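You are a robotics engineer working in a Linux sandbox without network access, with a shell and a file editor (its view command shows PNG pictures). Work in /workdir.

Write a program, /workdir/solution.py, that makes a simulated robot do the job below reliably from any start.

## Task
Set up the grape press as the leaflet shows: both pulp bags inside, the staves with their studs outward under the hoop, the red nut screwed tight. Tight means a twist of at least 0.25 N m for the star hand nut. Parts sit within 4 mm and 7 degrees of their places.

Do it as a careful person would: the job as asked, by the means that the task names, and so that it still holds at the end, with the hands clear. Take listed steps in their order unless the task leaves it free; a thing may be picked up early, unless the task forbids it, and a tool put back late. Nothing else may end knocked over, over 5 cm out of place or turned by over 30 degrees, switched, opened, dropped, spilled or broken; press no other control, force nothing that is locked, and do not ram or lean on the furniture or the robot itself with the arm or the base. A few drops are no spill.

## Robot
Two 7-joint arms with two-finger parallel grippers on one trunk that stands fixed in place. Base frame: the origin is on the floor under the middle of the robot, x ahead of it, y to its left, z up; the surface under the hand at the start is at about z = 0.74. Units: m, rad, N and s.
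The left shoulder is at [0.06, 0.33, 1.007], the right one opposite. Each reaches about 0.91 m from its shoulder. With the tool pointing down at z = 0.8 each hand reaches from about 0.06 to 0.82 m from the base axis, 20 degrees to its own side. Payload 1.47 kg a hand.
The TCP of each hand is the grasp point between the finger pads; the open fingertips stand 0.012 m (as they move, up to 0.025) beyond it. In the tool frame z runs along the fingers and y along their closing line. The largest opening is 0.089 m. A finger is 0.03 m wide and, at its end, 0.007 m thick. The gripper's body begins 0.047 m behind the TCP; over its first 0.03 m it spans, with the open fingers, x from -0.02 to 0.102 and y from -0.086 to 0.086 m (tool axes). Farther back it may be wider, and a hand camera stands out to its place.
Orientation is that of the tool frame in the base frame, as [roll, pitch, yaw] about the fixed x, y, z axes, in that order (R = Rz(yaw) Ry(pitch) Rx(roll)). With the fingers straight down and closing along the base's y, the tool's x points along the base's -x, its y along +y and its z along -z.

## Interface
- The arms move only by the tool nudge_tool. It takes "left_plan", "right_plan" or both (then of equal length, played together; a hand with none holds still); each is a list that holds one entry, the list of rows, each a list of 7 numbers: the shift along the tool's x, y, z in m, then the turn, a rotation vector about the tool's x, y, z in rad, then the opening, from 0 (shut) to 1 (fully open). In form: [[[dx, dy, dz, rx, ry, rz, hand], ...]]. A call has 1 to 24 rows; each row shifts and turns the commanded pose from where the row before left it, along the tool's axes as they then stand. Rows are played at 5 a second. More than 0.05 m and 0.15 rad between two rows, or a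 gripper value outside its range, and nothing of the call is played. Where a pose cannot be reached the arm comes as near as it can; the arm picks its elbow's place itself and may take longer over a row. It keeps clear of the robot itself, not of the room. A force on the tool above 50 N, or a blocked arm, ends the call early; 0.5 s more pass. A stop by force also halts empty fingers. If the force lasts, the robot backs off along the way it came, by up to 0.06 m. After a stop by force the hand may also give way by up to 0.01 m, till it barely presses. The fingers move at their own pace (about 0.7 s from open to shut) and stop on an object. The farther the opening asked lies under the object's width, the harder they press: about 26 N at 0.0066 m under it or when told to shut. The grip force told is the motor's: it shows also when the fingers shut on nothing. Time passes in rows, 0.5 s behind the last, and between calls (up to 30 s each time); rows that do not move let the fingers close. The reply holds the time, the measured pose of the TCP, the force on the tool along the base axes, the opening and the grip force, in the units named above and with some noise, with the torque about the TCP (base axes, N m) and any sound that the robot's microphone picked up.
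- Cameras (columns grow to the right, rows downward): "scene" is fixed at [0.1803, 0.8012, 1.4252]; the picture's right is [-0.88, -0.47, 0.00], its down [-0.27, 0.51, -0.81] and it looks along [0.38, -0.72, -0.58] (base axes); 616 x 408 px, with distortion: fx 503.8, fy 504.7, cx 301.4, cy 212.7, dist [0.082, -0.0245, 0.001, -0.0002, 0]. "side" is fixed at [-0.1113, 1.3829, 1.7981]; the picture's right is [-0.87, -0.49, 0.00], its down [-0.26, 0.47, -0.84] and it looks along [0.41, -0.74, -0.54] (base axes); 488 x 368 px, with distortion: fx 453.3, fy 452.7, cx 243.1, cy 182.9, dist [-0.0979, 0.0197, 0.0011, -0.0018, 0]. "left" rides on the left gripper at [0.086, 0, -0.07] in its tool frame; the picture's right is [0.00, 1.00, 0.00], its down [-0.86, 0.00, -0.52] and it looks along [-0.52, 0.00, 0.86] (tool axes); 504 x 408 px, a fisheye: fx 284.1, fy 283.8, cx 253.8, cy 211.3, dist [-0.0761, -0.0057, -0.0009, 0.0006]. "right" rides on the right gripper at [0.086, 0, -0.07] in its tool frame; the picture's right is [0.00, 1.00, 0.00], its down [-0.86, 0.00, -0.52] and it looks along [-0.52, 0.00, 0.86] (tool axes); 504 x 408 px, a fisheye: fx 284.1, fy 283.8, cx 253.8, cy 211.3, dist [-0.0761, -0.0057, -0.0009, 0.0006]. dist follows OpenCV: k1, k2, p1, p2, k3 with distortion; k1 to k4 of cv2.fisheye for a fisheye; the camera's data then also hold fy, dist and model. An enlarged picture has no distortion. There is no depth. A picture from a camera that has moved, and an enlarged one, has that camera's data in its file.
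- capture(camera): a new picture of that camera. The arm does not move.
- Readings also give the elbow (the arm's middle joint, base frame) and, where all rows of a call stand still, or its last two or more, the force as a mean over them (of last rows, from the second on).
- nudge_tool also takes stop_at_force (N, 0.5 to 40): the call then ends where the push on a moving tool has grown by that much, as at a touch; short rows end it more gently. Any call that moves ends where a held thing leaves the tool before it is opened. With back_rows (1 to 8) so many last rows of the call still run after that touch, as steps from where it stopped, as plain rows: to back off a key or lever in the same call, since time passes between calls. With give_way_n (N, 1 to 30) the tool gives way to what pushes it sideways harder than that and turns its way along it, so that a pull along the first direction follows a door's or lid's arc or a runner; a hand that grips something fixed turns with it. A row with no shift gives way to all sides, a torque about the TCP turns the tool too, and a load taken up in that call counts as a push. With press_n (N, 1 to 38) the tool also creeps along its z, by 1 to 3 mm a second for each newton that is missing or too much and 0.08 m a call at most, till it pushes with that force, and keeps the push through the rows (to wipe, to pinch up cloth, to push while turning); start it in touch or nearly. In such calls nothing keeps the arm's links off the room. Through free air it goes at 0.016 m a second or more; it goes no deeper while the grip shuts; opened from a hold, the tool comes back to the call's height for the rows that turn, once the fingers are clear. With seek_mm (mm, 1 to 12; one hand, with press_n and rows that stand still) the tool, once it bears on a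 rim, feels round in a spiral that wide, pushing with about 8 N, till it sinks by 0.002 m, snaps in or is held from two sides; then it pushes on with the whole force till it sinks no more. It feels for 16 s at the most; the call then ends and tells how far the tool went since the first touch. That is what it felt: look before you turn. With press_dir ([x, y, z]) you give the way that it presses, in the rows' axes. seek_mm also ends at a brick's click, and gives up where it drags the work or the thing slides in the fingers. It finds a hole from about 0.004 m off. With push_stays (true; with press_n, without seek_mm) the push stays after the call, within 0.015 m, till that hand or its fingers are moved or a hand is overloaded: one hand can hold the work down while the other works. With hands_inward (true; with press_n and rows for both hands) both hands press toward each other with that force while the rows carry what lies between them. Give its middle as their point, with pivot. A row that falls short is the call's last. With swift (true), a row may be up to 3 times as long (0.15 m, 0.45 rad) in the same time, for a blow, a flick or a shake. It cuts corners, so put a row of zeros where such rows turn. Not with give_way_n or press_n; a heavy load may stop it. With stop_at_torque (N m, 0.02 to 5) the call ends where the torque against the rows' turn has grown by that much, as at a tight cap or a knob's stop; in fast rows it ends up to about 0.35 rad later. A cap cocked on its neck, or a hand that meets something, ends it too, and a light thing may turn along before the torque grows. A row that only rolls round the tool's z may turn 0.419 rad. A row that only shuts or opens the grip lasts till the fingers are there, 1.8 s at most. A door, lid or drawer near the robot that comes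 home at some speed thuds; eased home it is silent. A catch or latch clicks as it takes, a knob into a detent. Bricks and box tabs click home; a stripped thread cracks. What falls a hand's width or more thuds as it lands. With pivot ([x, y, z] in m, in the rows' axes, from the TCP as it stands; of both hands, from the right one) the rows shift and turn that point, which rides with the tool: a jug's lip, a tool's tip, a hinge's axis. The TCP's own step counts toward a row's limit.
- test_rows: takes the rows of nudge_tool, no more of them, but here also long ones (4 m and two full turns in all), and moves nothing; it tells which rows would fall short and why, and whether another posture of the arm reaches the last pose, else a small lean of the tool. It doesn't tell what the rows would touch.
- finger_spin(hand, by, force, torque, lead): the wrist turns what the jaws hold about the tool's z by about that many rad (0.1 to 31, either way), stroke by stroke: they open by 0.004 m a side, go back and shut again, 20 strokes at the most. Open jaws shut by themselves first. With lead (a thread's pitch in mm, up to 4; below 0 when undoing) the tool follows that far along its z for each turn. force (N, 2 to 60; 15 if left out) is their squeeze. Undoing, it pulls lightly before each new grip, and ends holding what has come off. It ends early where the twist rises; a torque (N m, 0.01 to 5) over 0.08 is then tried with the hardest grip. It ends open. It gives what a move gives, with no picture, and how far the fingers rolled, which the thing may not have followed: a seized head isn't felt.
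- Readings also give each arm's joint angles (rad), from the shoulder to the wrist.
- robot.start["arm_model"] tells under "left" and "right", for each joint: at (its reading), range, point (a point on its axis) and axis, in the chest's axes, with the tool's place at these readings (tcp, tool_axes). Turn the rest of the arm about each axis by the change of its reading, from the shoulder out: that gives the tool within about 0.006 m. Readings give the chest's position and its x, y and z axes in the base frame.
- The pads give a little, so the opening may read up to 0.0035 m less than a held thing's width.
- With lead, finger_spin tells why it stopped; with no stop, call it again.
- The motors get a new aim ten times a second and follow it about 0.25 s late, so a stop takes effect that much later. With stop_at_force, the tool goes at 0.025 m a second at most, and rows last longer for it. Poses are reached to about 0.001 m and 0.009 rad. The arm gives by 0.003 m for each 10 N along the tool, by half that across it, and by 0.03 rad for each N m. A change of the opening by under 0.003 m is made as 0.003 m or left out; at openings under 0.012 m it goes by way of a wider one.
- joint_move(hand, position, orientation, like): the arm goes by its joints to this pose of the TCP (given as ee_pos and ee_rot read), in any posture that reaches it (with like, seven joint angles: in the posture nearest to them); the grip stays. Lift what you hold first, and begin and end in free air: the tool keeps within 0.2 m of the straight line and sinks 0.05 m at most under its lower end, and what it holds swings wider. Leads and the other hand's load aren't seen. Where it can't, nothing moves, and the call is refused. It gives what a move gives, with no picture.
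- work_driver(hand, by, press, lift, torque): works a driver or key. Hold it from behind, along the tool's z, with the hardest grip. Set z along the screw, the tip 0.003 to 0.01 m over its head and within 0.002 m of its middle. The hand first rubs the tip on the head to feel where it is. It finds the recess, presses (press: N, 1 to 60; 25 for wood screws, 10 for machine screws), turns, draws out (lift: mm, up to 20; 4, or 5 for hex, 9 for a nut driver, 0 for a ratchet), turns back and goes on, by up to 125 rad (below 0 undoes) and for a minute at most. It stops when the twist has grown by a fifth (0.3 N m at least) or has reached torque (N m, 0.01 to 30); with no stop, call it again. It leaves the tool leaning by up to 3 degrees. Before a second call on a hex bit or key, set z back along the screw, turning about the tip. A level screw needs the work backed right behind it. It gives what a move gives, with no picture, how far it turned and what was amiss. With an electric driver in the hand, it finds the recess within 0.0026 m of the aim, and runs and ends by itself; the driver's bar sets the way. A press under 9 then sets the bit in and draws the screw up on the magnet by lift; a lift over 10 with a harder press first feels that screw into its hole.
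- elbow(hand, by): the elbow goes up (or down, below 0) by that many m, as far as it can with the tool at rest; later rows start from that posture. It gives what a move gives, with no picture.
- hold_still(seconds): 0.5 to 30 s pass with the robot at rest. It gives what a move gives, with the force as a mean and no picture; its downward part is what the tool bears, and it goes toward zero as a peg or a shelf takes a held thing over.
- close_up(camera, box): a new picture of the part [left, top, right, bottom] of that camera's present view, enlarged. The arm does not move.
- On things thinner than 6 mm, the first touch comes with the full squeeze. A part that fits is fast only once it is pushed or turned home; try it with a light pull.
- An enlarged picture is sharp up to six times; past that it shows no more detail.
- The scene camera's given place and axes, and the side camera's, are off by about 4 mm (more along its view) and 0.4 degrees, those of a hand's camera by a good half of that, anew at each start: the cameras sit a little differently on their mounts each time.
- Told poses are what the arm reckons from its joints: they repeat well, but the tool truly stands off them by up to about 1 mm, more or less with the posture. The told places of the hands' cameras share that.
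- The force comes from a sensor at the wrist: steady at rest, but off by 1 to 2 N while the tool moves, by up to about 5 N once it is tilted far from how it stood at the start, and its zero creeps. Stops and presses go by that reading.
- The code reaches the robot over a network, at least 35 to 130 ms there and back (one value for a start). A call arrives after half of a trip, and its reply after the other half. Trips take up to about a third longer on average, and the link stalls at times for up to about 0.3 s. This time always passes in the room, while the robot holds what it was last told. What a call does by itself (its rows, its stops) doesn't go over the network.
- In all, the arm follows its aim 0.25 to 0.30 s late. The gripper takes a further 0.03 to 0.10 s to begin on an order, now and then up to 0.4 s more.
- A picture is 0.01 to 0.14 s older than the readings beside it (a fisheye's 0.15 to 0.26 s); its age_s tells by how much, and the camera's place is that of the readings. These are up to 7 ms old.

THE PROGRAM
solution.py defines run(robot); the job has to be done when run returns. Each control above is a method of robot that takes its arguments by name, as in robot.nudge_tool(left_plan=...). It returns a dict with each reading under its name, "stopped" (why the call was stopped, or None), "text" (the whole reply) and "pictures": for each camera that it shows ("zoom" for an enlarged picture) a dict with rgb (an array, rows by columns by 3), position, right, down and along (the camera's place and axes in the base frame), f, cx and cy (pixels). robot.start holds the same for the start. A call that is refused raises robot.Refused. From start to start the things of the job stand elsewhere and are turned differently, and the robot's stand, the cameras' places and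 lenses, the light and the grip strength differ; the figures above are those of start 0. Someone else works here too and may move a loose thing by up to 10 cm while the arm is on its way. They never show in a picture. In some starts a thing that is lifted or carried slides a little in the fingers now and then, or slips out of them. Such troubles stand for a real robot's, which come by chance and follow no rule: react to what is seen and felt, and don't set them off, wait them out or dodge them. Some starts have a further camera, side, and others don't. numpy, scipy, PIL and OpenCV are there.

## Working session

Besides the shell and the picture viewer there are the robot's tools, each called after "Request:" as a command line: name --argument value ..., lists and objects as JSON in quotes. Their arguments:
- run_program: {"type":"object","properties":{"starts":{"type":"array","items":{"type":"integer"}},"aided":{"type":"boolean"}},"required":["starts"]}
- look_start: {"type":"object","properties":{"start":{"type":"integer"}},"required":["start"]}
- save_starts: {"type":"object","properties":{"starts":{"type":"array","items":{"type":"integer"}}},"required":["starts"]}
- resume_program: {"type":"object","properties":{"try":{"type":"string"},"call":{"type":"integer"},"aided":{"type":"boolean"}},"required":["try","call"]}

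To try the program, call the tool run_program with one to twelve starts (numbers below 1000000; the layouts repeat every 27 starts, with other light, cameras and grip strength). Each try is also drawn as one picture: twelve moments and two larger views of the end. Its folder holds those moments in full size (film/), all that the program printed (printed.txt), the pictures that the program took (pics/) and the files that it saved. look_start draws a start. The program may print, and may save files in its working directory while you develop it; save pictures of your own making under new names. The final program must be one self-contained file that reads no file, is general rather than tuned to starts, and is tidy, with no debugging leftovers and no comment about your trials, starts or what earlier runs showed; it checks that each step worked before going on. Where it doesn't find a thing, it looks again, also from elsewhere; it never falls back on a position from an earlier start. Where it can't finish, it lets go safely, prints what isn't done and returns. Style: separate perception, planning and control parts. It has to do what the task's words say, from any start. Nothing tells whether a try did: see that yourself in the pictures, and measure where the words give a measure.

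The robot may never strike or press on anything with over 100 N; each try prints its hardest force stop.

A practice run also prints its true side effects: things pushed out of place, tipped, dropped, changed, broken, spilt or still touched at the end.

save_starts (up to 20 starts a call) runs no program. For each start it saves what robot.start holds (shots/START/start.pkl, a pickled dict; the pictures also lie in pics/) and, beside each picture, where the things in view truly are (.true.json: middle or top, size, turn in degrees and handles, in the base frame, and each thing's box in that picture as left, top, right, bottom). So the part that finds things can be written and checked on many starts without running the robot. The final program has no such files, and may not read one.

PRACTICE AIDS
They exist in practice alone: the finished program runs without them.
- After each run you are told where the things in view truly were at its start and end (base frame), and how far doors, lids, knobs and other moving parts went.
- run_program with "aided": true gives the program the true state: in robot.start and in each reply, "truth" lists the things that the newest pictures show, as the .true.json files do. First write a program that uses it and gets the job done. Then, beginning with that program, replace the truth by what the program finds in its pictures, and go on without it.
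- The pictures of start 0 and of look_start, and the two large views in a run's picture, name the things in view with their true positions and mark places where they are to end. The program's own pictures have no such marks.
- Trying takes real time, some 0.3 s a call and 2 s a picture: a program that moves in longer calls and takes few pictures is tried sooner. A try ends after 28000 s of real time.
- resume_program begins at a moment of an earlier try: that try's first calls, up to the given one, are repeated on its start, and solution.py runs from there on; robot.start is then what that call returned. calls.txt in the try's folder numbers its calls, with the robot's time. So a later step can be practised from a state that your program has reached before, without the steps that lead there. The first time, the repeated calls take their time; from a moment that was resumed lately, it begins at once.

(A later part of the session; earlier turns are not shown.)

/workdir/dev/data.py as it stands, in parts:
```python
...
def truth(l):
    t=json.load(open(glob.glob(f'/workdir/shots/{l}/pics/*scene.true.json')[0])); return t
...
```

```bash
cd /workdir && cat src/e_plan.py src/g_control.py
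```

```text
# ======================================================================================
# Planning
# ======================================================================================

HANDS = ("left", "right")
SIDE = {"left": 1, "right": -1}
SHOULDER = {hand: np.array([0.06, 0.33 * SIDE[hand], 1.007]) for hand in HANDS}
ARM_LENGTH, WRIST_OFFSET, WRIST_TO_TCP = 0.649, 0.076, 0.247
LEAST_SLACK = 0.006
MOST_TWIST = 150 * DEG
FULL_GAP = 0.089
CAMERA_ON_TOOL = np.array([0.086, 0.0, -0.07])
SIGHT_ANGLE = 25 * DEG  # a line of sight this far off the tool's z passes the fingers
CLEAR_Z = MAT_Z + SPINDLE_TOP + 0.022  # what is carried across stays above this


def slack(hand, tool):
    """How much farther the arm could stretch at this pose."""
    axis = tool[:3, 2]
    to_wrist = tool[:3, 3] - WRIST_TO_TCP * axis - SHOULDER[hand]
    along = to_wrist @ axis
    return ARM_LENGTH - np.hypot(along, norm(to_wrist - along * axis) - WRIST_OFFSET)


def outward(hand, position):
    return bearing(position - SHOULDER[hand])


def twist_of(hand, tool):
    """How far the camera's side is turned from pointing away from the shoulder: the last joint's angle."""
    return wrap(lean_and_heading(tool)[1] - outward(hand, tool[:3, 3]))


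def reachable(hand, tool):
    return slack(hand, tool) >= LEAST_SLACK and abs(twist_of(hand, tool)) <= MOST_TWIST


def posture(hand, tool):
    """Joint angles near the elbow-up posture for this pose."""
    mirror = -SIDE[hand]
    return [mirror * outward(hand, tool[:3, 3]), 0.0, 0.0, 1.7, 0.0, 1.2, -mirror * twist_of(hand, tool)]


def within_reach(hand, tool, wanted=0.012, about=None):
    """The pose, leant outward as far as the arm needs to reach it."""
    away = spin(z=outward(hand, tool[:3, 3]))[:3, 0]
    for _ in range(120):
        if slack(hand, tool) >= wanted:
            break
        tool = turned(tool, np.cross(away, UP) * 0.5 * DEG, about)
    return tool


def fingertip(gap):
    """How far the fingertips stand beyond the TCP at this gap."""
    return np.sqrt(0.055 ** 2 - (gap / 2 - 0.009) ** 2) - 0.030


def gripper_solids(gap):
    tip, inside = fingertip(gap), gap / 2
    finger = [box(pair(0.0155), (inside, inside + 0.007), (tip - 0.009, tip)),
              box(pair(0.0155), (inside, inside + 0.012), (tip - 0.038, tip - 0.009)),
              box(pair(0.0155), (inside, inside + 0.024), (tip - 0.070, tip - 0.038)),
              box(pair(0.009), (inside, inside + 0.041), (-0.085, tip - 0.055))]
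    return finger + [part.at(spin(z=np.pi)) for part in finger] + [
        box(pair(0.024), pair(0.05), (-0.08, -0.047)), box(pair(0.033), pair(0.05), (-0.12, -0.08)),
        box(pair(0.045), pair(0.05), (-0.25, -0.12)), box((-0.058, 0), pair(0.03), (-0.12, -0.076)),
        box((0.071, 0.112), pair(0.017), (-0.10, -0.061)), box((0, 0.08), pair(0.017), (-0.13, -0.085))]


GRIPPER_POINTS = {}


def gripper_points(gap):
    key = round(gap / 0.002)
    if key not in GRIPPER_POINTS:
        GRIPPER_POINTS[key] = np.vstack([s.surface(0.006 if s.half.max() < 0.02 else 0.012)
                                         for s in gripper_solids(key * 0.002)])
    return GRIPPER_POINTS[key]


def room(tool, gap, solids, back=(0.0,), direction=None):
    """How clear of the solids the gripper stays at this pose and so far back along a direction."""
    direction = -tool[:3, 2] if direction is None else direction
    points = place(tool, gripper_points(gap))
    return min(clearance(points + distance * direction, solids) for distance in back)


def route(hand, start, goal, hanging):
    """Three legs from pose to pose: up, across and down. `hanging` are the points, in the
    tool frame, that must pass over the press. Where the arm is too short, the tool leans."""
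    def raised(tool):
        return moved(tool, max(CLEAR_Z - place(tool, hanging)[:, 2].min(), 0) * UP)

    def leg(a, b):
        (lean_a, _), (lean_b, _) = lean_and_heading(a), lean_and_heading(b)
        twist_a, twist_b = twist_of(hand, a), twist_of(hand, b)
        count = int(max(norm(b[:3, 3] - a[:3, 3]) / 0.042, norm(turn_of(inverse(a) @ b)) / 0.13,
                        abs(twist_b - twist_a) / 0.125) + 0.98)
        poses = []
        for t in np.arange(1, count + 1) / max(count, 1):
            position = a[:3, 3] + t * (b[:3, 3] - a[:3, 3])
            level = tool_pose(position, outward(hand, position) + twist_a + t * (twist_b - twist_a))
            poses.append(within_reach(hand, turned(level, lean_a + t * (lean_b - lean_a)), wanted))
        return poses

    wanted = max(min(0.012, slack(hand, start), slack(hand, goal)) - 0.0005, 0.002)
    return [leg(start, raised(start)), leg(raised(start), raised(goal)), leg(raised(goal), goal)[:-1] + [goal]]


def view_pose(hand, target, distance, solids, twist=0.0, pitch=SIGHT_ANGLE, sideways=0.0):
    """A tool pose from which the hand's camera looks at the target, clear of the solids."""
    heading = outward(hand, target)
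    axes = turned(tool_pose((0, 0, 0), heading + twist, pitch), spin(z=heading)[:3, 0] * sideways)
    sight = place(axes, [-np.sin(SIGHT_ANGLE), 0, np.cos(SIGHT_ANGLE)])
    for farther in np.arange(0, 0.2, 0.02):
        tool = moved(axes, target - (distance + farther) * sight - place(axes, CAMERA_ON_TOOL))
        tool = within_reach(hand, tool, 0.02, target)
        if room(tool, FULL_GAP, solids, (0, 0.04, 0.08), UP) > 0.018:
            break
    return tool


# ------------------------------------------------------------------------------- staves

STAVE_GAP = 0.028  # the opening with which the fingers come down on a stave
LOOK_SWING, LOOK_HEIGHT = 7 * DEG, 0.010


def stave_grasp(side, pitch):
    """The tool in the stave's frame: the pads on the top of its faces, the camera on one side."""
    tips = [0, side * 0.009 * np.sin(pitch), STAVE_HEIGHT - 0.013 + 0.008 * abs(np.sin(pitch))]
    return tool_pose(tips, side * np.pi / 2, pitch) @ shift(z=-fingertip(STAVE_THICKNESS))


def socket_entry(hand, socket, lean):
    """The stave at the mouth of its socket, its top leaning toward the shoulder by `lean`."""
    away = spin(z=outward(hand, socket[:3, 3]))[:3, 0]
    return turned(moved(socket, (PAN_HEIGHT - PAN_FLOOR) * UP), np.cross(away, UP) * lean)


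def look_pose(entry, grasp):
    """Above the socket, with the stave's foot swung outward, clear of its neighbours."""
    return turned(moved(entry @ grasp, LOOK_HEIGHT * UP), -entry[:3, 1] * LOOK_SWING)


def stave_ways(stave, socket):
    """Ways to take this stave to this socket that the arms reach, the best first:
    (cost, hand, grasp, lean in the socket)."""
    ways = []
    for hand, side, pitch in itertools.product(HANDS, (1, -1), np.array([0, 8, 16, 24, 30, -8, -16, -24]) * DEG):
        grasp = stave_grasp(side, pitch)
        if not reachable(hand, stave @ grasp):
            continue
        for lean in np.arange(0, 5.1, 1.0) * DEG:
            tool = socket_entry(hand, socket, lean) @ grasp
            if reachable(hand, tool):
                cost = ((pitch / (14 * DEG)) ** 2 + (lean / (1.7 * DEG)) ** 2 + (twist_of(hand, tool) / 2.5) ** 2
                        + 0.4 * (hand == "right") + max(0.012 - slack(hand, tool), 0) * 100)
                ways.append((cost, hand, grasp, lean))
                break
    return sorted(ways, key=lambda way: way[0])


def assign_staves(staves, sockets):
    """For each socket the stave that is easiest to bring there, all taken together."""
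    costs = [[min([1e3] + [way[0] for way in stave_ways(stave.pose, socket)]) for stave in staves] for socket in sockets]
    order = 0.001 * np.outer(np.arange(len(sockets)), np.arange(len(staves)))
    return dict(zip(*linear_sum_assignment(np.array(costs) - order)))


# ======================================================================================
# Control
# ======================================================================================

LONGEST_STEP, WIDEST_TURN, MOST_ROWS = 0.048, 0.145, 24


class Link:
    """The robot, and its newest readings."""

    def __init__(self, robot):
        self.robot, self.readings, self.at_rest = robot, robot.start, True

    def call(self, control, **arguments):
        reply = getattr(self.robot, control)(**arguments)
        self.readings = {**self.readings, **reply}
        return reply

    def rest(self):
        """Pictures and forces lag behind a move."""
        if not self.at_rest:
            self.call("hold_still", seconds=0.5)
            self.at_rest = True


class Arm:
    """One arm with its gripper and its camera."""

    def __init__(self, link, name):
        self.link, self.name = link, name
        self.aim = self.pose
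        self.opening = min(self.gap / FULL_GAP, 1.0)
        self.held, self.grasp, self.held_gap = None, None, 0.0
        self.lens = Camera(link.readings["pictures"][name])
        self.mount = inverse(self.pose) @ self.lens.pose
        self.mount_error, self.cast = np.eye(4), np.zeros(2)

    # ------------------------------------------------------------------------ readings

    def read(self, what):
        return np.array(self.link.readings[f"{self.name}_{what}"], float)

    @property
    def pose(self):
        return shift(*self.read("ee_pos")) @ spin(*Rotation.from_euler("xyz", self.read("ee_rot")).as_rotvec())

    @property
    def gap(self):
        return float(self.read("finger_gap"))

    @property
    def force(self):
        return self.read("force")

    def held_pose(self):
        return self.pose @ inverse(self.grasp)

    # ------------------------------------------------------------------------ pictures

    def view(self, control, **arguments):
        self.link.rest()
        pictures = self.link.call(control, camera=self.name, **arguments)["pictures"]
        return View(pictures["zoom" if control == "close_up" else self.name], self.mount_error, self.cast)

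    def glance(self):
        return self.view("capture")

    def zoom(self, points, margin):
        """An enlarged picture of the points and `margin` round them."""
        camera = self.lens.at(self.pose @ self.mount @ self.mount_error)
        pixels = camera.project(points)
        pad = margin * camera.focal[0] / norm(np.mean(points, 0) - camera.pose[:3, 3])
        half = np.clip((pixels.max(0) - pixels.min(0)).max() / 2 + pad, 42, 150)
        middle = np.clip((pixels.max(0) + pixels.min(0)) / 2, half, camera.size - half - 1)
        return self.view("close_up", box=[int(v) for v in (*(middle - half), *(middle + half))])

    # --------------------------------------------------------------------------- moves

    def rows_to(self, poses, step):
        """The rows from the commanded pose through these poses, each with the pose it ends at."""
        rows, at = [], self.aim
        for pose in poses:
            travel, turn = pose[:3, 3] - at[:3, 3], turn_of(inverse(at) @ pose)
            count = int(max(norm(travel) / step, norm(turn) / WIDEST_TURN) - 1e-6) + 1
            for _ in range(max(count, 1)):
                row = [*(travel / count @ at[:3, :3]), *(turn / count)]
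                at = at @ offset(row)
                rows.append(([float(v) for v in row] + [float(self.opening)], at))
        return rows

    def play(self, poses, step=LONGEST_STEP, rest=False, **options):
        """Moves through the poses. Gives None, or why the robot stopped early."""
        rows = self.rows_to(list(poses) + 2 * rest * [poses[-1]], step)
        stopped = None
        while rows and not stopped:
            now, rows = rows[:MOST_ROWS], rows[MOST_ROWS:]
            stopped = self.link.call("nudge_tool", **{f"{self.name}_plan": [[row for row, _ in now]]}, **options)["stopped"]
            self.aim = self.nearest_to_tool([self.aim] + [pose for _, pose in now]) if stopped else now[-1][1]
            if stopped and "as much as was asked" not in stopped: print("   STOP", stopped)  # dbg
            self.link.at_rest = rest and not stopped
            self.check_hold()
        error = inverse(self.aim) @ self.pose
        if options.get("press_n") or norm(error[:3, 3]) > 0.006 or norm(turn_of(error)) > 0.04:
            if not options.get("press_n"): print("   RESYNC", (error[:3, 3] * 1000).round(1), turn_of(error).round(3), self.read("joint angles"))  # dbg
            self.aim = self.pose
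        return stopped

    def nearest_to_tool(self, path):
        """The pose on the path where the tool has got to: there a stop leaves the commanded pose."""
        tool = self.pose
        between = [moved(a, t * (b[:3, 3] - a[:3, 3])) @ spin(*t * turn_of(inverse(a) @ b))
                   for a, b in zip(path, path[1:]) for t in np.linspace(0, 1, 21)]
        return min(between, key=lambda p: norm(p[:3, 3] - tool[:3, 3]) + 0.03 * norm(p[:3, :3] - tool[:3, :3]))

    def check_hold(self):
        if self.held is not None and self.gap < 0.55 * self.held_gap:
            part, part.pose = self.held, self.held_pose()
            self.held = None
            raise Dropped(part.kind)

    def move(self, pose, **options):
        return self.play([pose], **options)

    def move_by(self, by, **options):
        return self.move(moved(self.aim, by), **options)

    def travel(self, goal, rest=False):
        """Goes to a pose in free air, over everything on the table."""
        hanging = gripper_points(self.gap)
        if self.held is not None:
            hanging = np.vstack([hanging, place(inverse(self.grasp), CORNERS[self.held.kind])])
        for _ in range(3):
            up, across, down = route(self.name, self.aim, goal, hanging)
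            if self.held is None and abs(self.read("joint angles")[2]) > 0.6:
                print("   elbow reset", self.read("joint angles"))  # dbg
                self.play(up + [within_reach(self.name, moved(up[-1] if up else self.aim, 0.05 * UP), 0.02)])
                self.swing_to(self.aim)
                continue
            if not self.play(up + up[-1:] + across + across[-1:] + down, rest=rest):
                if norm(self.pose[:3, 3] - goal[:3, 3]) < 0.006:
                    return
        raise Trouble(f"the {self.name} arm does not get to {goal[:3, 3].round(3)}")

    def swing_to(self, goal):
        """Goes by the joints, into the elbow-up posture; only well above the table."""
        self.link.call("joint_move", hand=self.name, position=goal[:3, 3].tolist(),
                       orientation=Rotation.from_matrix(goal[:3, :3]).as_euler("xyz").tolist(),
                       like=[float(angle) for angle in posture(self.name, goal)])
        self.aim, self.link.at_rest = goal, False

    def centre(self, point, target, tolerance=0.0004):
        """Corrects by the readings till a point of the tool frame is over the target."""
        for _ in range(2):
            error = (target - place(self.pose, point)) * (1, 1, 0)
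            if norm(error) > tolerance:
                self.move_by(error)

    def open_to(self, gap):
        self.opening = float(np.clip(gap / FULL_GAP, 0, 1))

    def set_gap(self, gap):
        self.open_to(gap)
        self.move(self.aim)

    def grip(self, part, grasp, least, most):
        """Shuts the fingers; tells whether they hold something of the expected width."""
        self.set_gap(0.0)
        if least <= self.gap <= most:
            self.held, self.grasp, self.held_gap = part, grasp, self.gap
        print("   grip", part.kind, self.gap, self.read("grip_force"), self.force)  # dbg
        return self.held is not None

    def release(self, wider):
        """Opens the fingers by that much more."""
        if self.held is not None:
            self.held.pose = self.held_pose()
        self.held = None
        self.set_gap(self.gap + wider)
```

```bash
cd /workdir && cat src/h_job.py dev/harness.py dev/m_a.py dev/lib.py dev/data.py dev/mont.py; ls runs; ls runs/014_start51; cat runs/014_start51/printed.txt | head -80
```

```text
# ======================================================================================
# The job
# ======================================================================================

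def survey_pose(hand):
    return tool_pose((0.56, 0.27 * SIDE[hand], 1.10), 0.0, 31 * DEG)


def rest_pose(hand):
    return tool_pose((0.40, 0.46 * SIDE[hand], 1.03), 0.25 * SIDE[hand], 10 * DEG)


class Job:
    def __init__(self, robot):
        self.link = Link(robot)
        self.arms = {hand: Arm(self.link, hand) for hand in HANDS}
        self.press = None
        self.parts = []
        self.clutter = []
        self.rack = []
        self.mouth_error = {hand: 0.0 for hand in HANDS}

    def log(self, *words):  # dbg
        print(f"[{self.link.readings['time_s']:.0f}s #{self.link.robot.count}]", *words)  # dbg

    def solids(self, *without):
        """Everything on the table, but for some parts or named fixtures."""
        fixed = [s.at(self.press) for name, solids in FIXTURES.items() if name not in without for s in solids]
        return fixed + self.clutter + [s for part in self.parts if part not in without for s in part.solids()]

    def use(self, hand):
        """The arm, with the other one out of its way."""
        for other in self.arms.values():
            if other.name != hand and norm(other.aim[:3, 3] - rest_pose(other.name)[:3, 3]) > 0.02:
                other.travel(rest_pose(other.name))
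        return self.arms[hand]

    # ------------------------------------------------------------------ looking round

    def survey(self):
        """Finds the press and tells each hand's camera how it sits."""
        for arm in self.arms.values():
            arm.open_to(FULL_GAP)
            arm.move_by(max(1.06 - arm.aim[2, 3], 0) * UP)
            arm.swing_to(survey_pose(arm.name))
        views = []
        for arm in self.arms.values():
            arm.cast = colour_cast(arm.glance())
            views.append(arm.glance())
        self.press = find_press(views)
        if self.press is None:
            raise Trouble("the press is not in sight")
        for hand in reversed(HANDS):
            self.calibrate(self.use(hand))
        self.rack = [Part("stave", self.press @ shift(x, y, 0) @ spin(z=np.pi)) for x in RACK_X for y in RACK_Y]
        self.parts += self.rack

    def calibrate(self, arm):
        target, views = place(self.press, PAN_HEIGHT * UP), []
        for twist, pitch in np.array([(-70, 10), (0, 30), (70, 10)]) * DEG:
            arm.travel(view_pose(arm.name, target, 0.27, self.solids(), twist * SIDE[arm.name], pitch), rest=True)
            views.append(arm.zoom(place(self.press, CORNERS["pan"]), 0.025))
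        press, error, share = calibrate(views, self.press)
        self.log("calibrated", arm.name, press[:3, 3].round(4), round(bearing(press[:, 0]) / DEG, 2), (error[:3, 3] * 1000).round(1), (turn_of(error) * 1000).round(1), round(share, 2))  # dbg
        if share < 0.3:
            raise Trouble("the pan does not show clearly")
        self.press, arm.mount_error = press, error

    # ------------------------------------------------------------------------- staves

    def set_staves(self):
        for number, step in enumerate(SOCKET_STEPS):
            waiting = [socket_pose(self.press, a) for later in SOCKET_STEPS[number:] for a in later]
            choice = assign_staves(self.rack, waiting)
            moves = [(self.rack[choice[k]], waiting[k]) for k in range(len(step))]
            for stave, socket in sorted(moves, key=lambda move: stave_ways(move[0].pose, move[1])[0][1], reverse=True):
                self.set_stave(stave, socket)
                self.rack.remove(stave)

    def set_stave(self, stave, socket):
        others = self.solids(stave)
        for _, hand, grasp, lean in stave_ways(stave.pose, socket):
            entry = socket_entry(hand, socket, lean)
            if (room(stave.pose @ grasp, STAVE_GAP, others) > 0.003
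                    and room(look_pose(entry, grasp), STAVE_THICKNESS, others, (0, 0.04), UP) > 0.002):
                break
        else:
            raise Trouble("no arm can bring a stave to its socket")
        arm = self.use(hand)
        self.log("stave", hand, "az", round(bearing(socket[:, 0]) / DEG), "pitch", round(np.arcsin(grasp[2, 0]) / DEG), "lean", round(lean / DEG), "slack", round(slack(hand, entry @ grasp), 3))  # dbg
        self.take_stave(arm, stave, grasp)
        self.seat_stave(arm, stave, entry)

    def take_stave(self, arm, stave, grasp):
        arm.open_to(STAVE_GAP)
        arm.travel(within_reach(arm.name, moved(stave.pose @ grasp, 0.035 * UP), 0.004), rest=True)
        found = find_rack_stave(arm.zoom(stave.corners(), 0.015), stave.pose, self.solids(stave))
        if found is not None: self.log("rack", ((inverse(stave.pose) @ found)[:3, 3] * 1000).round(1))  # dbg
        if arm.move(stave.pose @ grasp, stop_at_force=8):
            raise Trouble("the fingers met something")
        if not arm.grip(stave, inverse(stave.pose) @ arm.pose, 0.007, 0.013):
            raise Trouble("no stave")
        arm.grasp = shift(x=-arm.grasp[0, 3]) @ arm.grasp
        arm.move_by(0.022 * UP)

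    def aim_stave(self, arm, entry):
        """Looks at the stave's foot and the socket together; gives the socket's mouth as seen."""
        stave = arm.held
        view = arm.zoom(np.vstack([place(arm.held_pose(), [[0, 0, 0], [0, 0, 0.05]]), entry[:3, 3]]), 0.028)
        others = self.solids(stave, "pan", "board", "table")
        stave.pose, stave_share = see_held_stave(view, arm.held_pose(), others)
        fingers = [s.at(arm.pose) for s in gripper_solids(arm.gap)[:8]]
        press, pan_share = see_pan(view, self.press, others + stave.solids() + fingers)
        self.log("seen stave", ((inverse(arm.held_pose()) @ stave.pose)[:3, 3] * 1000).round(1), (turn_of(inverse(arm.held_pose()) @ stave.pose) * 1000).round(), round(stave_share, 2), "pan", ((press - self.press)[:2, 3] * 1000).round(1), round(pan_share, 2))  # dbg
        if stave_share > 0.4:
            arm.grasp = inverse(stave.pose) @ arm.pose
        return press @ inverse(self.press) @ entry if pan_share > 0.3 else entry

    def seat_stave(self, arm, stave, entry):
        depth = PAN_HEIGHT - PAN_FLOOR
        for attempt in range(4):
            look = within_reach(arm.name, look_pose(entry, arm.grasp), 0.004)
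            if attempt:
                arm.play([moved(arm.aim, 0.012 * UP), look], rest=True)
            else:
                arm.travel(look, rest=True)
            mouth = self.aim_stave(arm, entry)
            foot = inverse(arm.grasp)[:3, 3]
            arm.play([moved(mouth, 0.008 * UP) @ arm.grasp, moved(mouth, 0.003 * UP) @ arm.grasp], rest=True)
            e0 = (place(inverse(mouth), place(arm.pose, foot)) * 1000).round(1)  # dbg
            arm.centre(foot, mouth[:3, 3])
            e1 = (place(inverse(mouth), place(arm.pose, foot)) * 1000).round(1)  # dbg
            stop = arm.move_by(-0.008 * mouth[:3, 2], step=0.001, stop_at_force=3)
            self.log("probe", e0, e1, (place(inverse(mouth), place(arm.pose, foot)) * 1000).round(1), bool(stop), arm.force)  # dbg
            if mouth[2, 3] - place(arm.pose, foot)[2] < 0.003:
                arm.zoom(place(arm.held_pose(), [[0, 0, 0]]), 0.02)  # dbg
                self.wiggle(arm, 0.003)
                self.log("wiggle", (place(inverse(mouth), place(arm.pose, foot)) * 1000).round(1), arm.force)  # dbg
            if mouth[2, 3] - place(arm.pose, foot)[2] >= 0.003:
                stop = arm.move(moved(arm.aim, (mouth[2, 3] - depth - 0.004 - place(arm.pose, foot)[2]) * mouth[:3, 2]), step=0.002, stop_at_force=4)
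                self.log("home", (place(inverse(mouth), place(arm.pose, foot)) * 1000).round(1), bool(stop), arm.force)  # dbg
                if mouth[2, 3] - place(arm.pose, foot)[2] >= 0.007:
                    arm.release(0.008)
                    arm.move_by(0.025 * UP)
                    return
        raise Trouble("a stave does not go into its socket")

    @staticmethod
    def wiggle(arm, radius):
        """Presses lightly and feels round for the hole."""
        radii = np.minimum(0.0004 * np.arange(1, 19), radius)
        spiral = [moved(arm.aim, r * spin(z=k * 60 * DEG)[:3, 0]) for k, r in enumerate(radii)]
        down = (-UP @ arm.aim[:3, :3]).tolist()
        arm.play(spiral + [arm.aim], rest=True, press_n=2.5, press_dir=down)



import pickle, time, traceback
np.set_printoptions(suppress=True, linewidth=200)
class Rec:
    def __init__(s, robot):
        s.r = robot; s.start = robot.start; s.Refused = robot.Refused; s.count = 0; s.logs = []; s.real = {}
    def __getattr__(s, name):
        if name.startswith('__'): raise AttributeError(name)
        def f(**k):
            t = time.time(); out = getattr(s.r, name)(**k); s.count += 1
            s.real[name] = s.real.get(name, 0) + time.time() - t
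            s.logs.append((s.count, name, k, {a: b for a, b in out.items() if a != 'pictures'})); return out
        return f
def checkpoint(job, tag):
    r, rd = job.link.robot, job.link.readings
    job.link.robot = None; job.link.readings = {a: b for a, b in rd.items() if a != 'pictures'}
    def plain(o):
        return o
    with open(f'state_{r.count}.pkl', 'wb') as f: Pick(f).dump((r.count, job))
    job.link.robot, job.link.readings = r, rd
    print(f'== checkpoint {tag} call {r.count} t {rd["time_s"]}')
class Pick(pickle.Pickler):
    def reducer_override(s, o):
        if isinstance(o, type) and globals().get(o.__name__) is o and o.__name__ in OURS: return (str.upper, ('@' + o.__name__,))
        if type(o).__name__ in OURS: return (dict, (), None, None, iter([('__cls__', type(o).__name__), ('vars', vars(o))]))
        return NotImplemented
OURS = ('Job', 'Link', 'Arm', 'Part', 'Solid', 'Camera', 'View')
def revive(o, memo):
    if id(o) in memo: return memo[id(o)]
    if isinstance(o, dict) and '__cls__' in o:
        n = object.__new__(globals()[o['__cls__']]); memo[id(o)] = n
        for k, v in o['vars'].items(): setattr(n, k, revive(v, memo))
        return n
    if isinstance(o, dict): return {k: revive(v, memo) for k, v in o.items()}
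    if isinstance(o, list): return [revive(v, memo) for v in o]
    if isinstance(o, tuple): return tuple(revive(v, memo) for v in o)
    return o
def restore(path, rec):
    count, raw = pickle.load(open(path, 'rb')); job = revive(raw, {})
    if rec is not None: job.link.robot = rec; job.link.readings = rec.start; rec.count = count
    return job
def run(robot):
    rec = Rec(robot); t = time.time()
    try: main(rec)
    except Exception: traceback.print_exc(file=__import__('sys').stdout)
    print('real', round(time.time() - t), {k: round(v) for k, v in rec.real.items()})
    pickle.dump(rec.logs, open('log.pkl', 'wb'))
def main(robot):
    job = Job(robot); job.survey(); checkpoint(job, 'survey')
    so = [socket_pose(job.press, a) for a in SOCKET_STEPS[0] + SOCKET_STEPS[1]]; A = assign_staves(job.rack, so)
    for k in (0, 1, 2, 3):
        job.set_stave(job.rack[A[k]], so[k]); checkpoint(job, 'stave')
import sys,glob,os; sys.path.insert(0,'/workdir/dev')
from data import *
for f in sorted(glob.glob('/workdir/src/[a-y]_*.py'))+['/workdir/dev/harness.py']: exec(compile(open(f).read(),f,'exec'))
def dots(view,pts,col=(0,255,0),im=None,sc=1):
    if im is None: im=cv2.resize(np.ascontiguousarray(view.rgb[...,::-1].clip(0,255).astype(np.uint8)),None,fx=sc,fy=sc,interpolation=cv2.INTER_CUBIC)
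    for u in view.project(np.asarray(pts)[:,:3]):
        if abs(u).max()<3000: cv2.circle(im,(int(((u[0]+.5)*sc-.5)*16),int(((u[1]+.5)*sc-.5)*16)),14,col,-1,cv2.LINE_AA,4)
    return im
def sheet(ims,cols,out='/workdir/v/a.png',size=None):
    if size: ims=[cv2.resize(i,None,fx=size/max(i.shape[:2]),fy=size/max(i.shape[:2]),interpolation=cv2.INTER_AREA) for i in ims]
    H=max(i.shape[0] for i in ims);W=max(i.shape[1] for i in ims); M=np.zeros((-(-len(ims)//cols)*H,cols*W,3),np.uint8)
    for k,x in enumerate(ims): M[k//cols*H:k//cols*H+x.shape[0],k%cols*W:k%cols*W+x.shape[1]]=x
    cv2.imwrite(out,M)
def logs(run): return {n:(name,k,o) for n,name,k,o in pickle.load(open(f'/workdir/runs/{run}/log.pkl','rb'))}
def state(run,n): return restore(f'/workdir/runs/{run}/state_{n}.pkl',None)
def zooms(run,what='close_up'):
    ns=[n for n,v in logs(run).items() if v[0]==what]
    fs=sorted(glob.glob(f'/workdir/runs/{run}/pics/*_zoom.png')) if what=='close_up' else sorted(f for f in glob.glob(f'/workdir/runs/{run}/pics/*.png') if f.endswith(('left.png','right.png')) and '/000_' not in f)
    return dict(zip(ns,fs[-len(ns):]))
def viewof(run,n,J,L=None):
    L=L or logs(run); a=J.arms[L[n][1]['camera']]; return View(pic(zooms(run,L[n][0])[n]),a.mount_error,a.cast)
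import glob,json,pickle,numpy as np,cv2
def truth(l):
    t=json.load(open(glob.glob(f'/workdir/shots/{l}/pics/*scene.true.json')[0])); return t
def pic(f):
    d=json.load(open(f[:-4]+'.json')); d['rgb']=cv2.imread(f)[...,::-1].copy(); return d
def survey(l):
    r=glob.glob(f'/workdir/runs/0[01][901]_start{l+27}')[0]
    return [pic(r+'/pics/'+n+'.png') for n in ('004_left','006_right','007_zoom')]
import sys,cv2,numpy as np,glob
# usage: mont.py out cols size rot files...
out,cols,size,rot=sys.argv[1],int(sys.argv[2]),int(sys.argv[3]),int(sys.argv[4])
ims=[]
for f in sys.argv[5:]:
    x=cv2.imread(f)
    if rot: x=cv2.rotate(x,cv2.ROTATE_180)
    s=size/max(x.shape[:2]); x=cv2.resize(x,None,fx=s,fy=s,interpolation=cv2.INTER_CUBIC if s>1 else cv2.INTER_AREA)
    cv2.putText(x,f.split('/')[-1][:-4],(3,14),0,0.5,(0,255,255),1)
    ims.append(x)
H=max(i.shape[0] for i in ims);W=max(i.shape[1] for i in ims)
rows=(len(ims)+cols-1)//cols
M=np.zeros((rows*H,cols*W,3),np.uint8)
for k,x in enumerate(ims): M[k//cols*H:k//cols*H+x.shape[0],k%cols*W:k%cols*W+x.shape[1]]=x
cv2.imwrite(out,M)
003_start0
004_start0
005_start0
006_start0
007_start0
008_start0
009_start27
009_start28
009_start29
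009_start30
009_start31
009_start32
009_start33
009_start34
009_start35
009_start36
009_start37
009_start38
010_start39
010_start40
010_start41
010_start42
010_start43
010_start44
010_start45
010_start46
011_start47
011_start48
011_start49
011_start50
011_start51
011_start52
011_start53
012_start0
013_start51
014_start51
calls.txt
film
film.png
log.pkl
pics
printed.txt
solution.py
state_26.pkl
state_43.pkl
state_57.pkl
state_72.pkl
state_88.pkl
[23s #16] calibrated right [ 0.6546 -0.0697  0.752 ] -0.13 [ 2.7 -0.4  3.5] [2.  2.7 3.7] 0.9
   elbow reset [ 0.852  0.686 -0.606  1.203  0.218  1.285  1.127]
[42s #26] calibrated left [ 0.6547 -0.0699  0.752 ] 0.03 [ 0.2  1.5 -0.4] [-0.6  6.8 -0.6] 0.9
== checkpoint survey call 26 t 42.0
[42s #26] stave left az 60 pitch 8 lean 0 slack 0.033
   elbow reset [ 1.005  0.927 -0.794  0.883  0.466  1.365  1.068]
   rack share 0.38 126
   grip stave 0.0099 27.4 [-0.2  0.8 -0.2]
[61s #36] seen stave [-0.8  1.1  0. ] [ 0. 10.  0.] 0.69 pan [-0.8  0.1] 0.78
[66s #40] probe [-0.4 -0.3  2.6] [-0.4 -0.2  2.5] [-0.4 -0.2 -5.3] False [-0.3 -0.2 -0.1]
[68s #41] home [ -0.3  -0.1 -14. ] True [ 0.  -0.2  0.6]
== checkpoint stave call 43 t 70.1
[70s #43] stave left az 30 pitch 16 lean 0 slack 0.029
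   rack share 0.71 126
[76s #46] rack [-0.1 -1.1 -0. ]
   grip stave 0.0099 27.7 [-0.6  0.6 -0.3]
[88s #52] seen stave [-1.3  0.4  0. ] [ 0.  7. -0.] 1.0 pan [-0.5 -0. ] 0.75
[92s #54] probe [-0.4  0.   3.1] [-0.4  0.   3.1] [-0.2 -0.4 -4.9] False [-0.4 -0.4  0.3]
[94s #55] home [ -0.3  -0.3 -14.1] True [ 0.  -0.1  1. ]
== checkpoint stave call 57 t 96.0
[100s #58] stave right az 0 pitch 8 lean 0 slack 0.018
   rack share 0.71 126
[106s #60] rack [-0.2  1.6 -0. ]
   grip stave 0.0099 28.3 [ 0.2 -0.1  0.4]
[119s #66] seen stave [-0.1  0.5 -0. ] [ 0. -5. -0.] 1.0 pan [-0.5  0.5] 0.69
[124s #69] probe [0.7 0.9 4.1] [ 0.3 -0.1  4.2] [-0.1  0.4 -3.4] False [ 0.  -0.2 -0.1]
[126s #70] home [ -0.2   0.5 -13.8] True [0.3 0.1 0.2]
== checkpoint stave call 72 t 127.9
[128s #72] stave right az -30 pitch 0 lean 0 slack 0.023
   rack share 0.56 126
[136s #75] rack [ 0.   1.4 -0. ]
   grip stave 0.0099 28.1 [-0.2 -0.1  0.2]
[149s #81] seen stave [-0.1  1.1 -0. ] [ 0. -4. -0.] 1.0 pan [-0.3  0.3] 0.67
[154s #85] probe [-0.5  1.3  2.5] [ 0.6 -0.6  2.5] [ 0.2  0.1 -5.1] False [ 0.   0.2 -0.1]
[156s #86] home [  0.3   0.  -13.4] True [-0.1  0.2  0.8]
== checkpoint stave call 88 t 158.4
real 383 {'nudge_tool': 343, 'joint_move': 16, 'hold_still': 2, 'capture': 4, 'close_up': 15}
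```

View /workdir/start0/pics/000_scene.png

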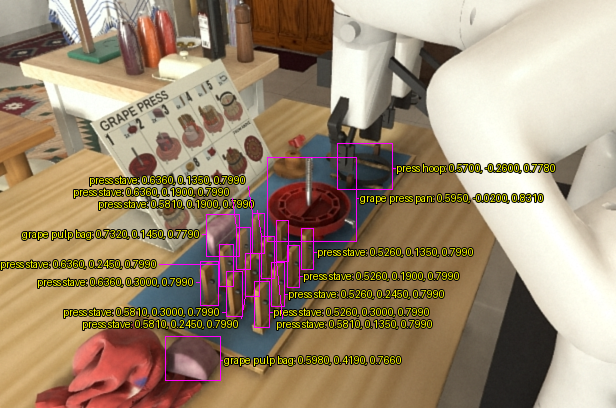

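```bash
cd /workdir/dev && cat > /tmp/t.py <<'E'
from lib import *
for l in range(27):
    T=truth(l)['things']
    pan=[t for t in T if 'pan' in t['name']][0]
    if l==0: print([t for t in T if 'stave' not in t['name']])
E
cp /tmp/t.py t5.py; python3 t5.py; python3 mont.py ../v/a.png 4 504 0 $(for l in 27 28 32 35 36 40 50 31; do ls ../runs/0[01][901]_start$l/pics/004_left.png; done)
python3 mont.py ../v/b.png 4 504 0 $(for l in 27 28 32 35 36 40 50 31; do ls ../runs/0[01][901]_start$l/pics/006_right.png; done)
```

```text
[{'name': 'grape press pan', 'centre': [0.595, -0.02, 0.831], 'size': [0.188, 0.209, 0.158], 'yaw': -90.0, 'tilt': 0, 'foot_top_z': [0.752, 0.91], 'box': [267, 157, 356, 241]}, {'name': 'grape pulp bag', 'centre': [0.598, 0.419, 0.766], 'size': [0.096, 0.04, 0.055], 'yaw': -168.0, 'tilt': 75, 'foot_top_z': [0.74, 0.793], 'box': [165, 336, 220, 380]}, {'name': 'grape pulp bag', 'centre': [0.732, 0.145, 0.779], 'size': [0.096, 0.04, 0.055], 'yaw': -90.0, 'tilt': 0, 'foot_top_z': [0.752, 0.807], 'box': [206, 214, 239, 256]}, {'name': 'press hoop', 'centre': [0.57, -0.26, 0.778], 'size': [0.196, 0.144, 0.036], 'yaw': -90.0, 'tilt': 0, 'foot_top_z': [0.76, 0.796], 'box': [337, 143, 392, 189]}]
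```

View /workdir/v/a.png

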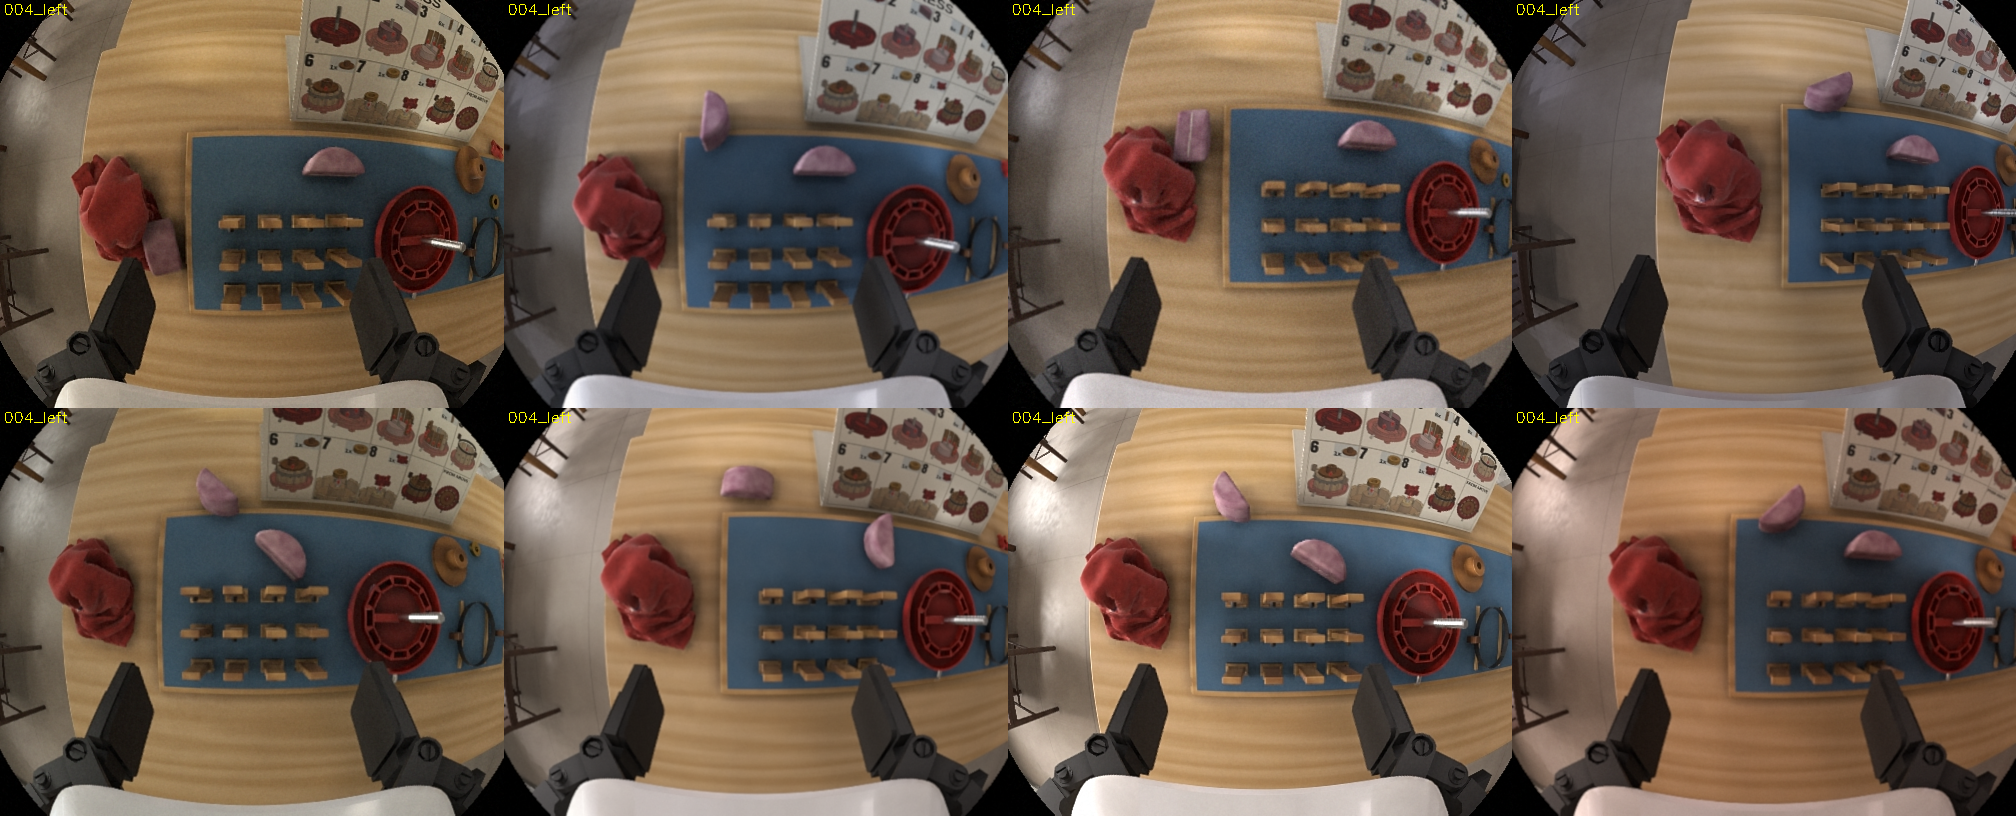

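View /workdir/v/b.png

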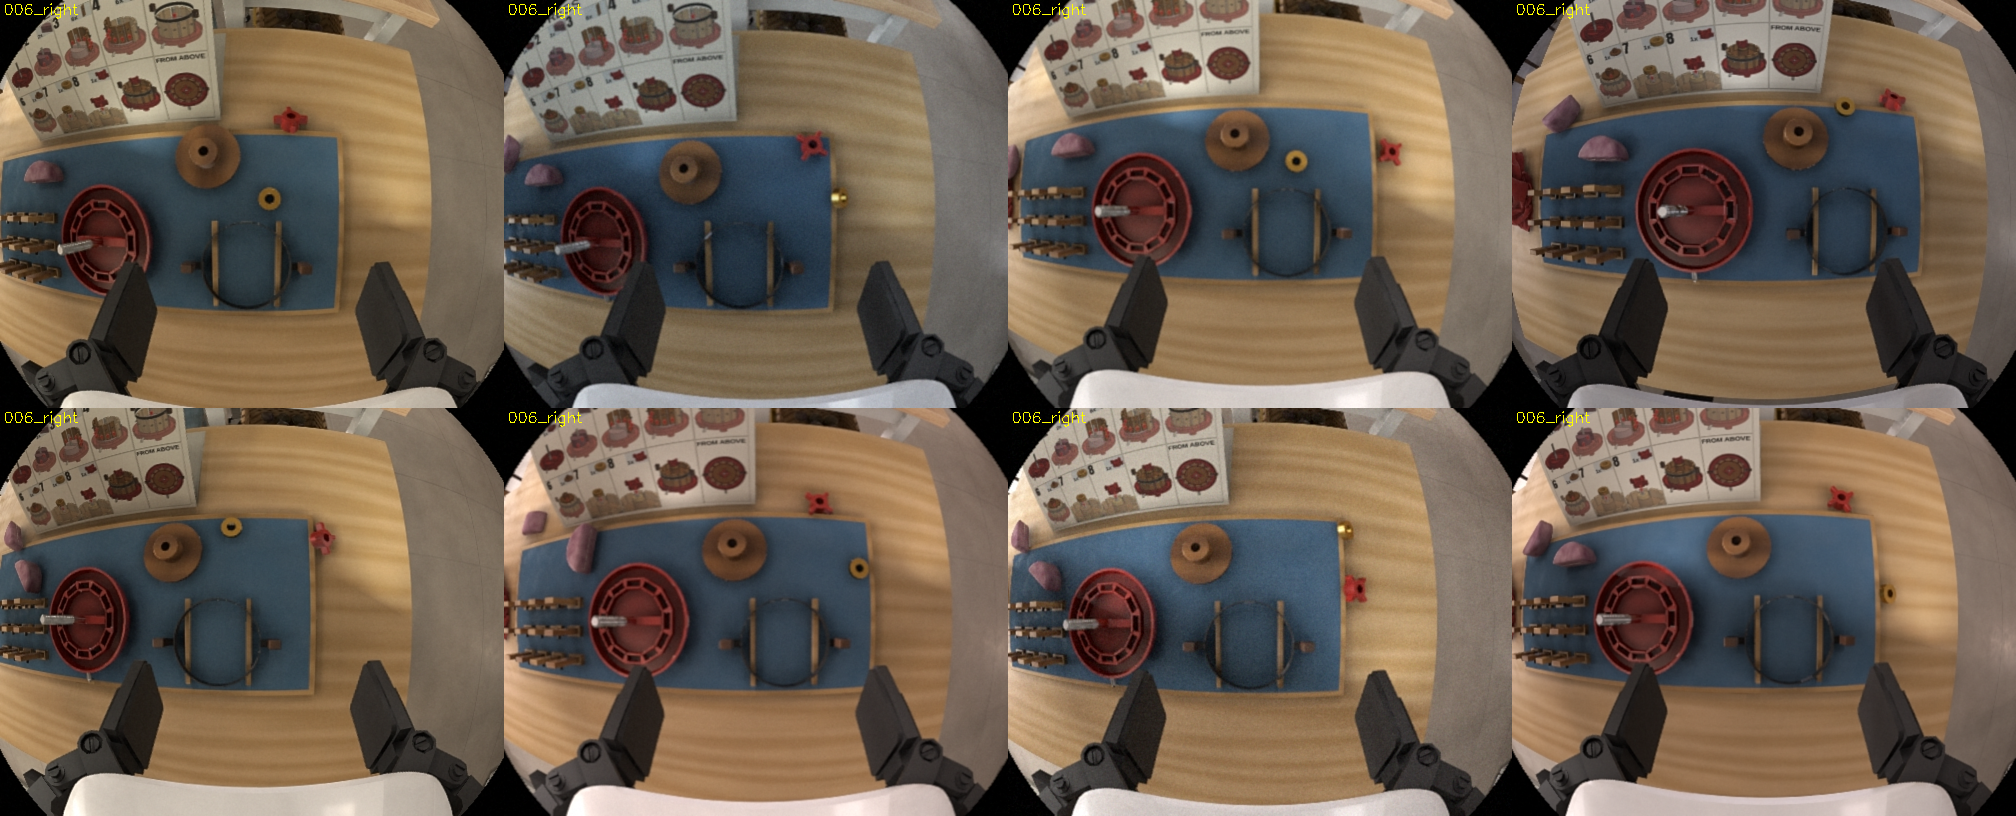

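```bash
cd /workdir/dev && cat > t5.py <<'E'
from lib import *
for l in range(27):
    T=truth(l)['things']
    pan=[t for t in T if 'pan' in t['name']][0]
    print(l,pan['centre'][:2],[(t['centre'],t['yaw'],t['tilt'],t['foot_top_z']) for t in T if 'bag' in t['name']])
E
python3 t5.py; ls ../runs/006_start0/pics/*.png | tail -50 | tr '\n' ' '; python3 mont.py ../v/a.png 4 480 0 $(ls ../runs/006_start0/pics/0{56,58,61,63,65,70,73,75,87,88,89,90,91,92,93,94,95,96,97}_*.png 2>/dev/null)
```

```text
0 [0.595, -0.02] [([0.598, 0.419, 0.766], -168.0, 75, [0.74, 0.793]), ([0.732, 0.145, 0.779], -90.0, 0, [0.752, 0.807])]
1 [0.596, 0.0] [([0.8, 0.333, 0.778], -180.0, 14, [0.74, 0.816]), ([0.733, 0.166, 0.779], -90.0, 0, [0.752, 0.807])]
2 [0.645, -0.07] [([0.77, 0.25, 0.779], -56.0, 0, [0.752, 0.807]), ([0.803, -0.012, 0.779], -81.0, 0, [0.752, 0.807])]
3 [0.595, -0.02] [([0.749, 0.306, 0.779], -167.0, 0, [0.752, 0.807]), ([0.709, 0.179, 0.779], 14.0, 0, [0.752, 0.807])]
4 [0.645, -0.07] [([0.83, 0.236, 0.779], 136.0, 0, [0.752, 0.807]), ([0.782, 0.095, 0.779], -90.0, 0, [0.752, 0.807])]
5 [0.645, -0.07] [([0.777, 0.381, 0.76], 0.0, 90, [0.733, 0.786]), ([0.782, 0.095, 0.779], -90.0, 0, [0.752, 0.807])]
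6 [0.645, -0.07] [([0.811, 0.282, 0.779], -83.0, 0, [0.752, 0.807]), ([0.786, 0.129, 0.779], 2.0, 0, [0.752, 0.807])]
7 [0.645, 0.03] [([0.681, 0.421, 0.779], -167.0, 0, [0.752, 0.807]), ([0.75, 0.229, 0.779], 96.0, 0, [0.752, 0.807])]
8 [0.644, -0.159] [([0.849, 0.157, 0.778], 120.0, 15, [0.74, 0.815]), ([0.764, 0.014, 0.779], -95.0, 0, [0.752, 0.807])]
9 [0.645, 0.03] [([0.856, 0.335, 0.777], 39.0, 11, [0.74, 0.814]), ([0.757, 0.22, 0.779], -136.0, 0, [0.752, 0.807])]
10 [0.645, -0.07] [([0.748, 0.29, 0.779], 114.0, 0, [0.752, 0.807]), ([0.802, 0.099, 0.779], -76.0, 0, [0.752, 0.807])]
11 [0.645, -0.07] [([0.81, 0.289, 0.779], 39.0, 0, [0.752, 0.807]), ([0.76, 0.098, 0.779], 44.0, 0, [0.752, 0.807])]
12 [0.645, 0.03] [([0.808, 0.323, 0.779], -177.0, 0, [0.752, 0.807]), ([0.794, 0.067, 0.779], 75.0, 0, [0.752, 0.807])]
13 [0.645, -0.07] [([0.896, 0.288, 0.76], 84.0, 90, [0.74, 0.78]), ([0.79, 0.066, 0.779], -5.0, 0, [0.752, 0.807])]
14 [0.595, -0.02] [([0.753, 0.334, 0.779], 38.0, 0, [0.752, 0.807]), ([0.702, 0.151, 0.779], -66.0, 0, [0.752, 0.807])]
15 [0.641, -0.075] [([0.815, 0.228, 0.779], 93.0, 0, [0.752, 0.807]), ([0.805, 0.069, 0.779], 74.0, 0, [0.752, 0.807])]
16 [0.645, 0.13] [([0.819, 0.51, 0.779], -111.0, 0, [0.752, 0.807]), ([0.765, 0.296, 0.779], 169.0, 0, [0.752, 0.807])]
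17 [0.645, 0.119] [([0.722, 0.515, 0.779], -153.0, 0, [0.752, 0.807]), ([0.785, 0.341, 0.779], 113.0, 0, [0.752, 0.807])]
18 [0.595, 0.08] [([0.708, 0.369, 0.779], -90.0, 0, [0.752, 0.807]), ([0.745, 0.128, 0.779], 101.0, 0, [0.752, 0.807])]
19 [0.595, -0.02] [([0.738, 0.371, 0.779], 5.0, 0, [0.752, 0.807]), ([0.732, 0.145, 0.779], -90.0, 0, [0.752, 0.807])]
20 [0.641, -0.073] [([0.823, 0.302, 0.779], -104.0, 0, [0.752, 0.807]), ([0.807, 0.046, 0.779], -95.0, 0, [0.752, 0.807])]
21 [0.645, -0.07] [([0.766, 0.243, 0.779], -9.0, 0, [0.752, 0.807]), ([0.805, -0.025, 0.779], 117.0, 0, [0.752, 0.807])]
22 [0.645, 0.03] [([0.834, 0.38, 0.779], -97.0, 0, [0.752, 0.807]), ([0.751, 0.193, 0.779], -96.0, 0, [0.752, 0.807])]
23 [0.641, -0.013] [([0.856, 0.325, 0.776], 29.0, 10, [0.74, 0.813]), ([0.754, 0.173, 0.779], -122.0, 0, [0.752, 0.807])]
24 [0.645, -0.07] [([0.777, 0.319, 0.779], -24.0, 0, [0.752, 0.807]), ([0.755, 0.117, 0.779], -102.0, 0, [0.752, 0.807])]
25 [0.645, -0.07] [([0.736, 0.229, 0.779], 99.0, 0, [0.752, 0.807]), ([0.804, -0.045, 0.779], 75.0, 0, [0.752, 0.807])]
26 [0.645, -0.07] [([0.799, 0.31, 0.779], 146.0, 0, [0.752, 0.807]), ([0.768, 0.177, 0.779], -40.0, 0, [0.752, 0.807])]
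../runs/006_start0/pics/000_left.png ../runs/006_start0/pics/000_right.png ../runs/006_start0/pics/000_scene.png ../runs/006_start0/pics/000_side.png ../runs/006_start0/pics/004_right.png ../runs/006_start0/pics/005_zoom.png ../runs/006_start0/pics/008_right.png ../runs/006_start0/pics/009_zoom.png ../runs/006_start0/pics/011_right.png ../runs/006_start0/pics/012_zoom.png ../runs/006_start0/pics/015_right.png ../runs/006_start0/pics/016_zoom.png ../runs/006_start0/pics/018_right.png ../runs/006_start0/pics/019_zoom.png ../runs/006_start0/pics/021_right.png ../runs/006_start0/pics/022_zoom.png ../runs/006_start0/pics/025_right.png ../runs/006_start0/pics/026_zoom.png ../runs/006_start0/pics/028_right.png ../runs/006_start0/pics/029_zoom.png ../runs/006_start0/pics/056_zoom.png ../runs/006_start0/pics/058_zoom.png ../runs/006_start0/pics/061_zoom.png ../runs/006_start0/pics/063_zoom.png ../runs/006_start0/pics/065_zoom.png ../runs/006_start0/pics/068_zoom.png ../runs/006_start0/pics/070_zoom.png ../runs/006_start0/pics/073_zoom.png ../runs/006_start0/pics/075_zoom.png ../runs/006_start0/pics/079_zoom.png ../runs/006_start0/pics/081_zoom.png ../runs/006_start0/pics/084_zoom.png ../runs/006_start0/pics/087_zoom.png ../runs/006_start0/pics/089_zoom.png ../runs/006_start0/pics/092_zoom.png ../runs/006_start0/pics/094_zoom.png ../runs/006_start0/pics/097_zoom.png 
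```

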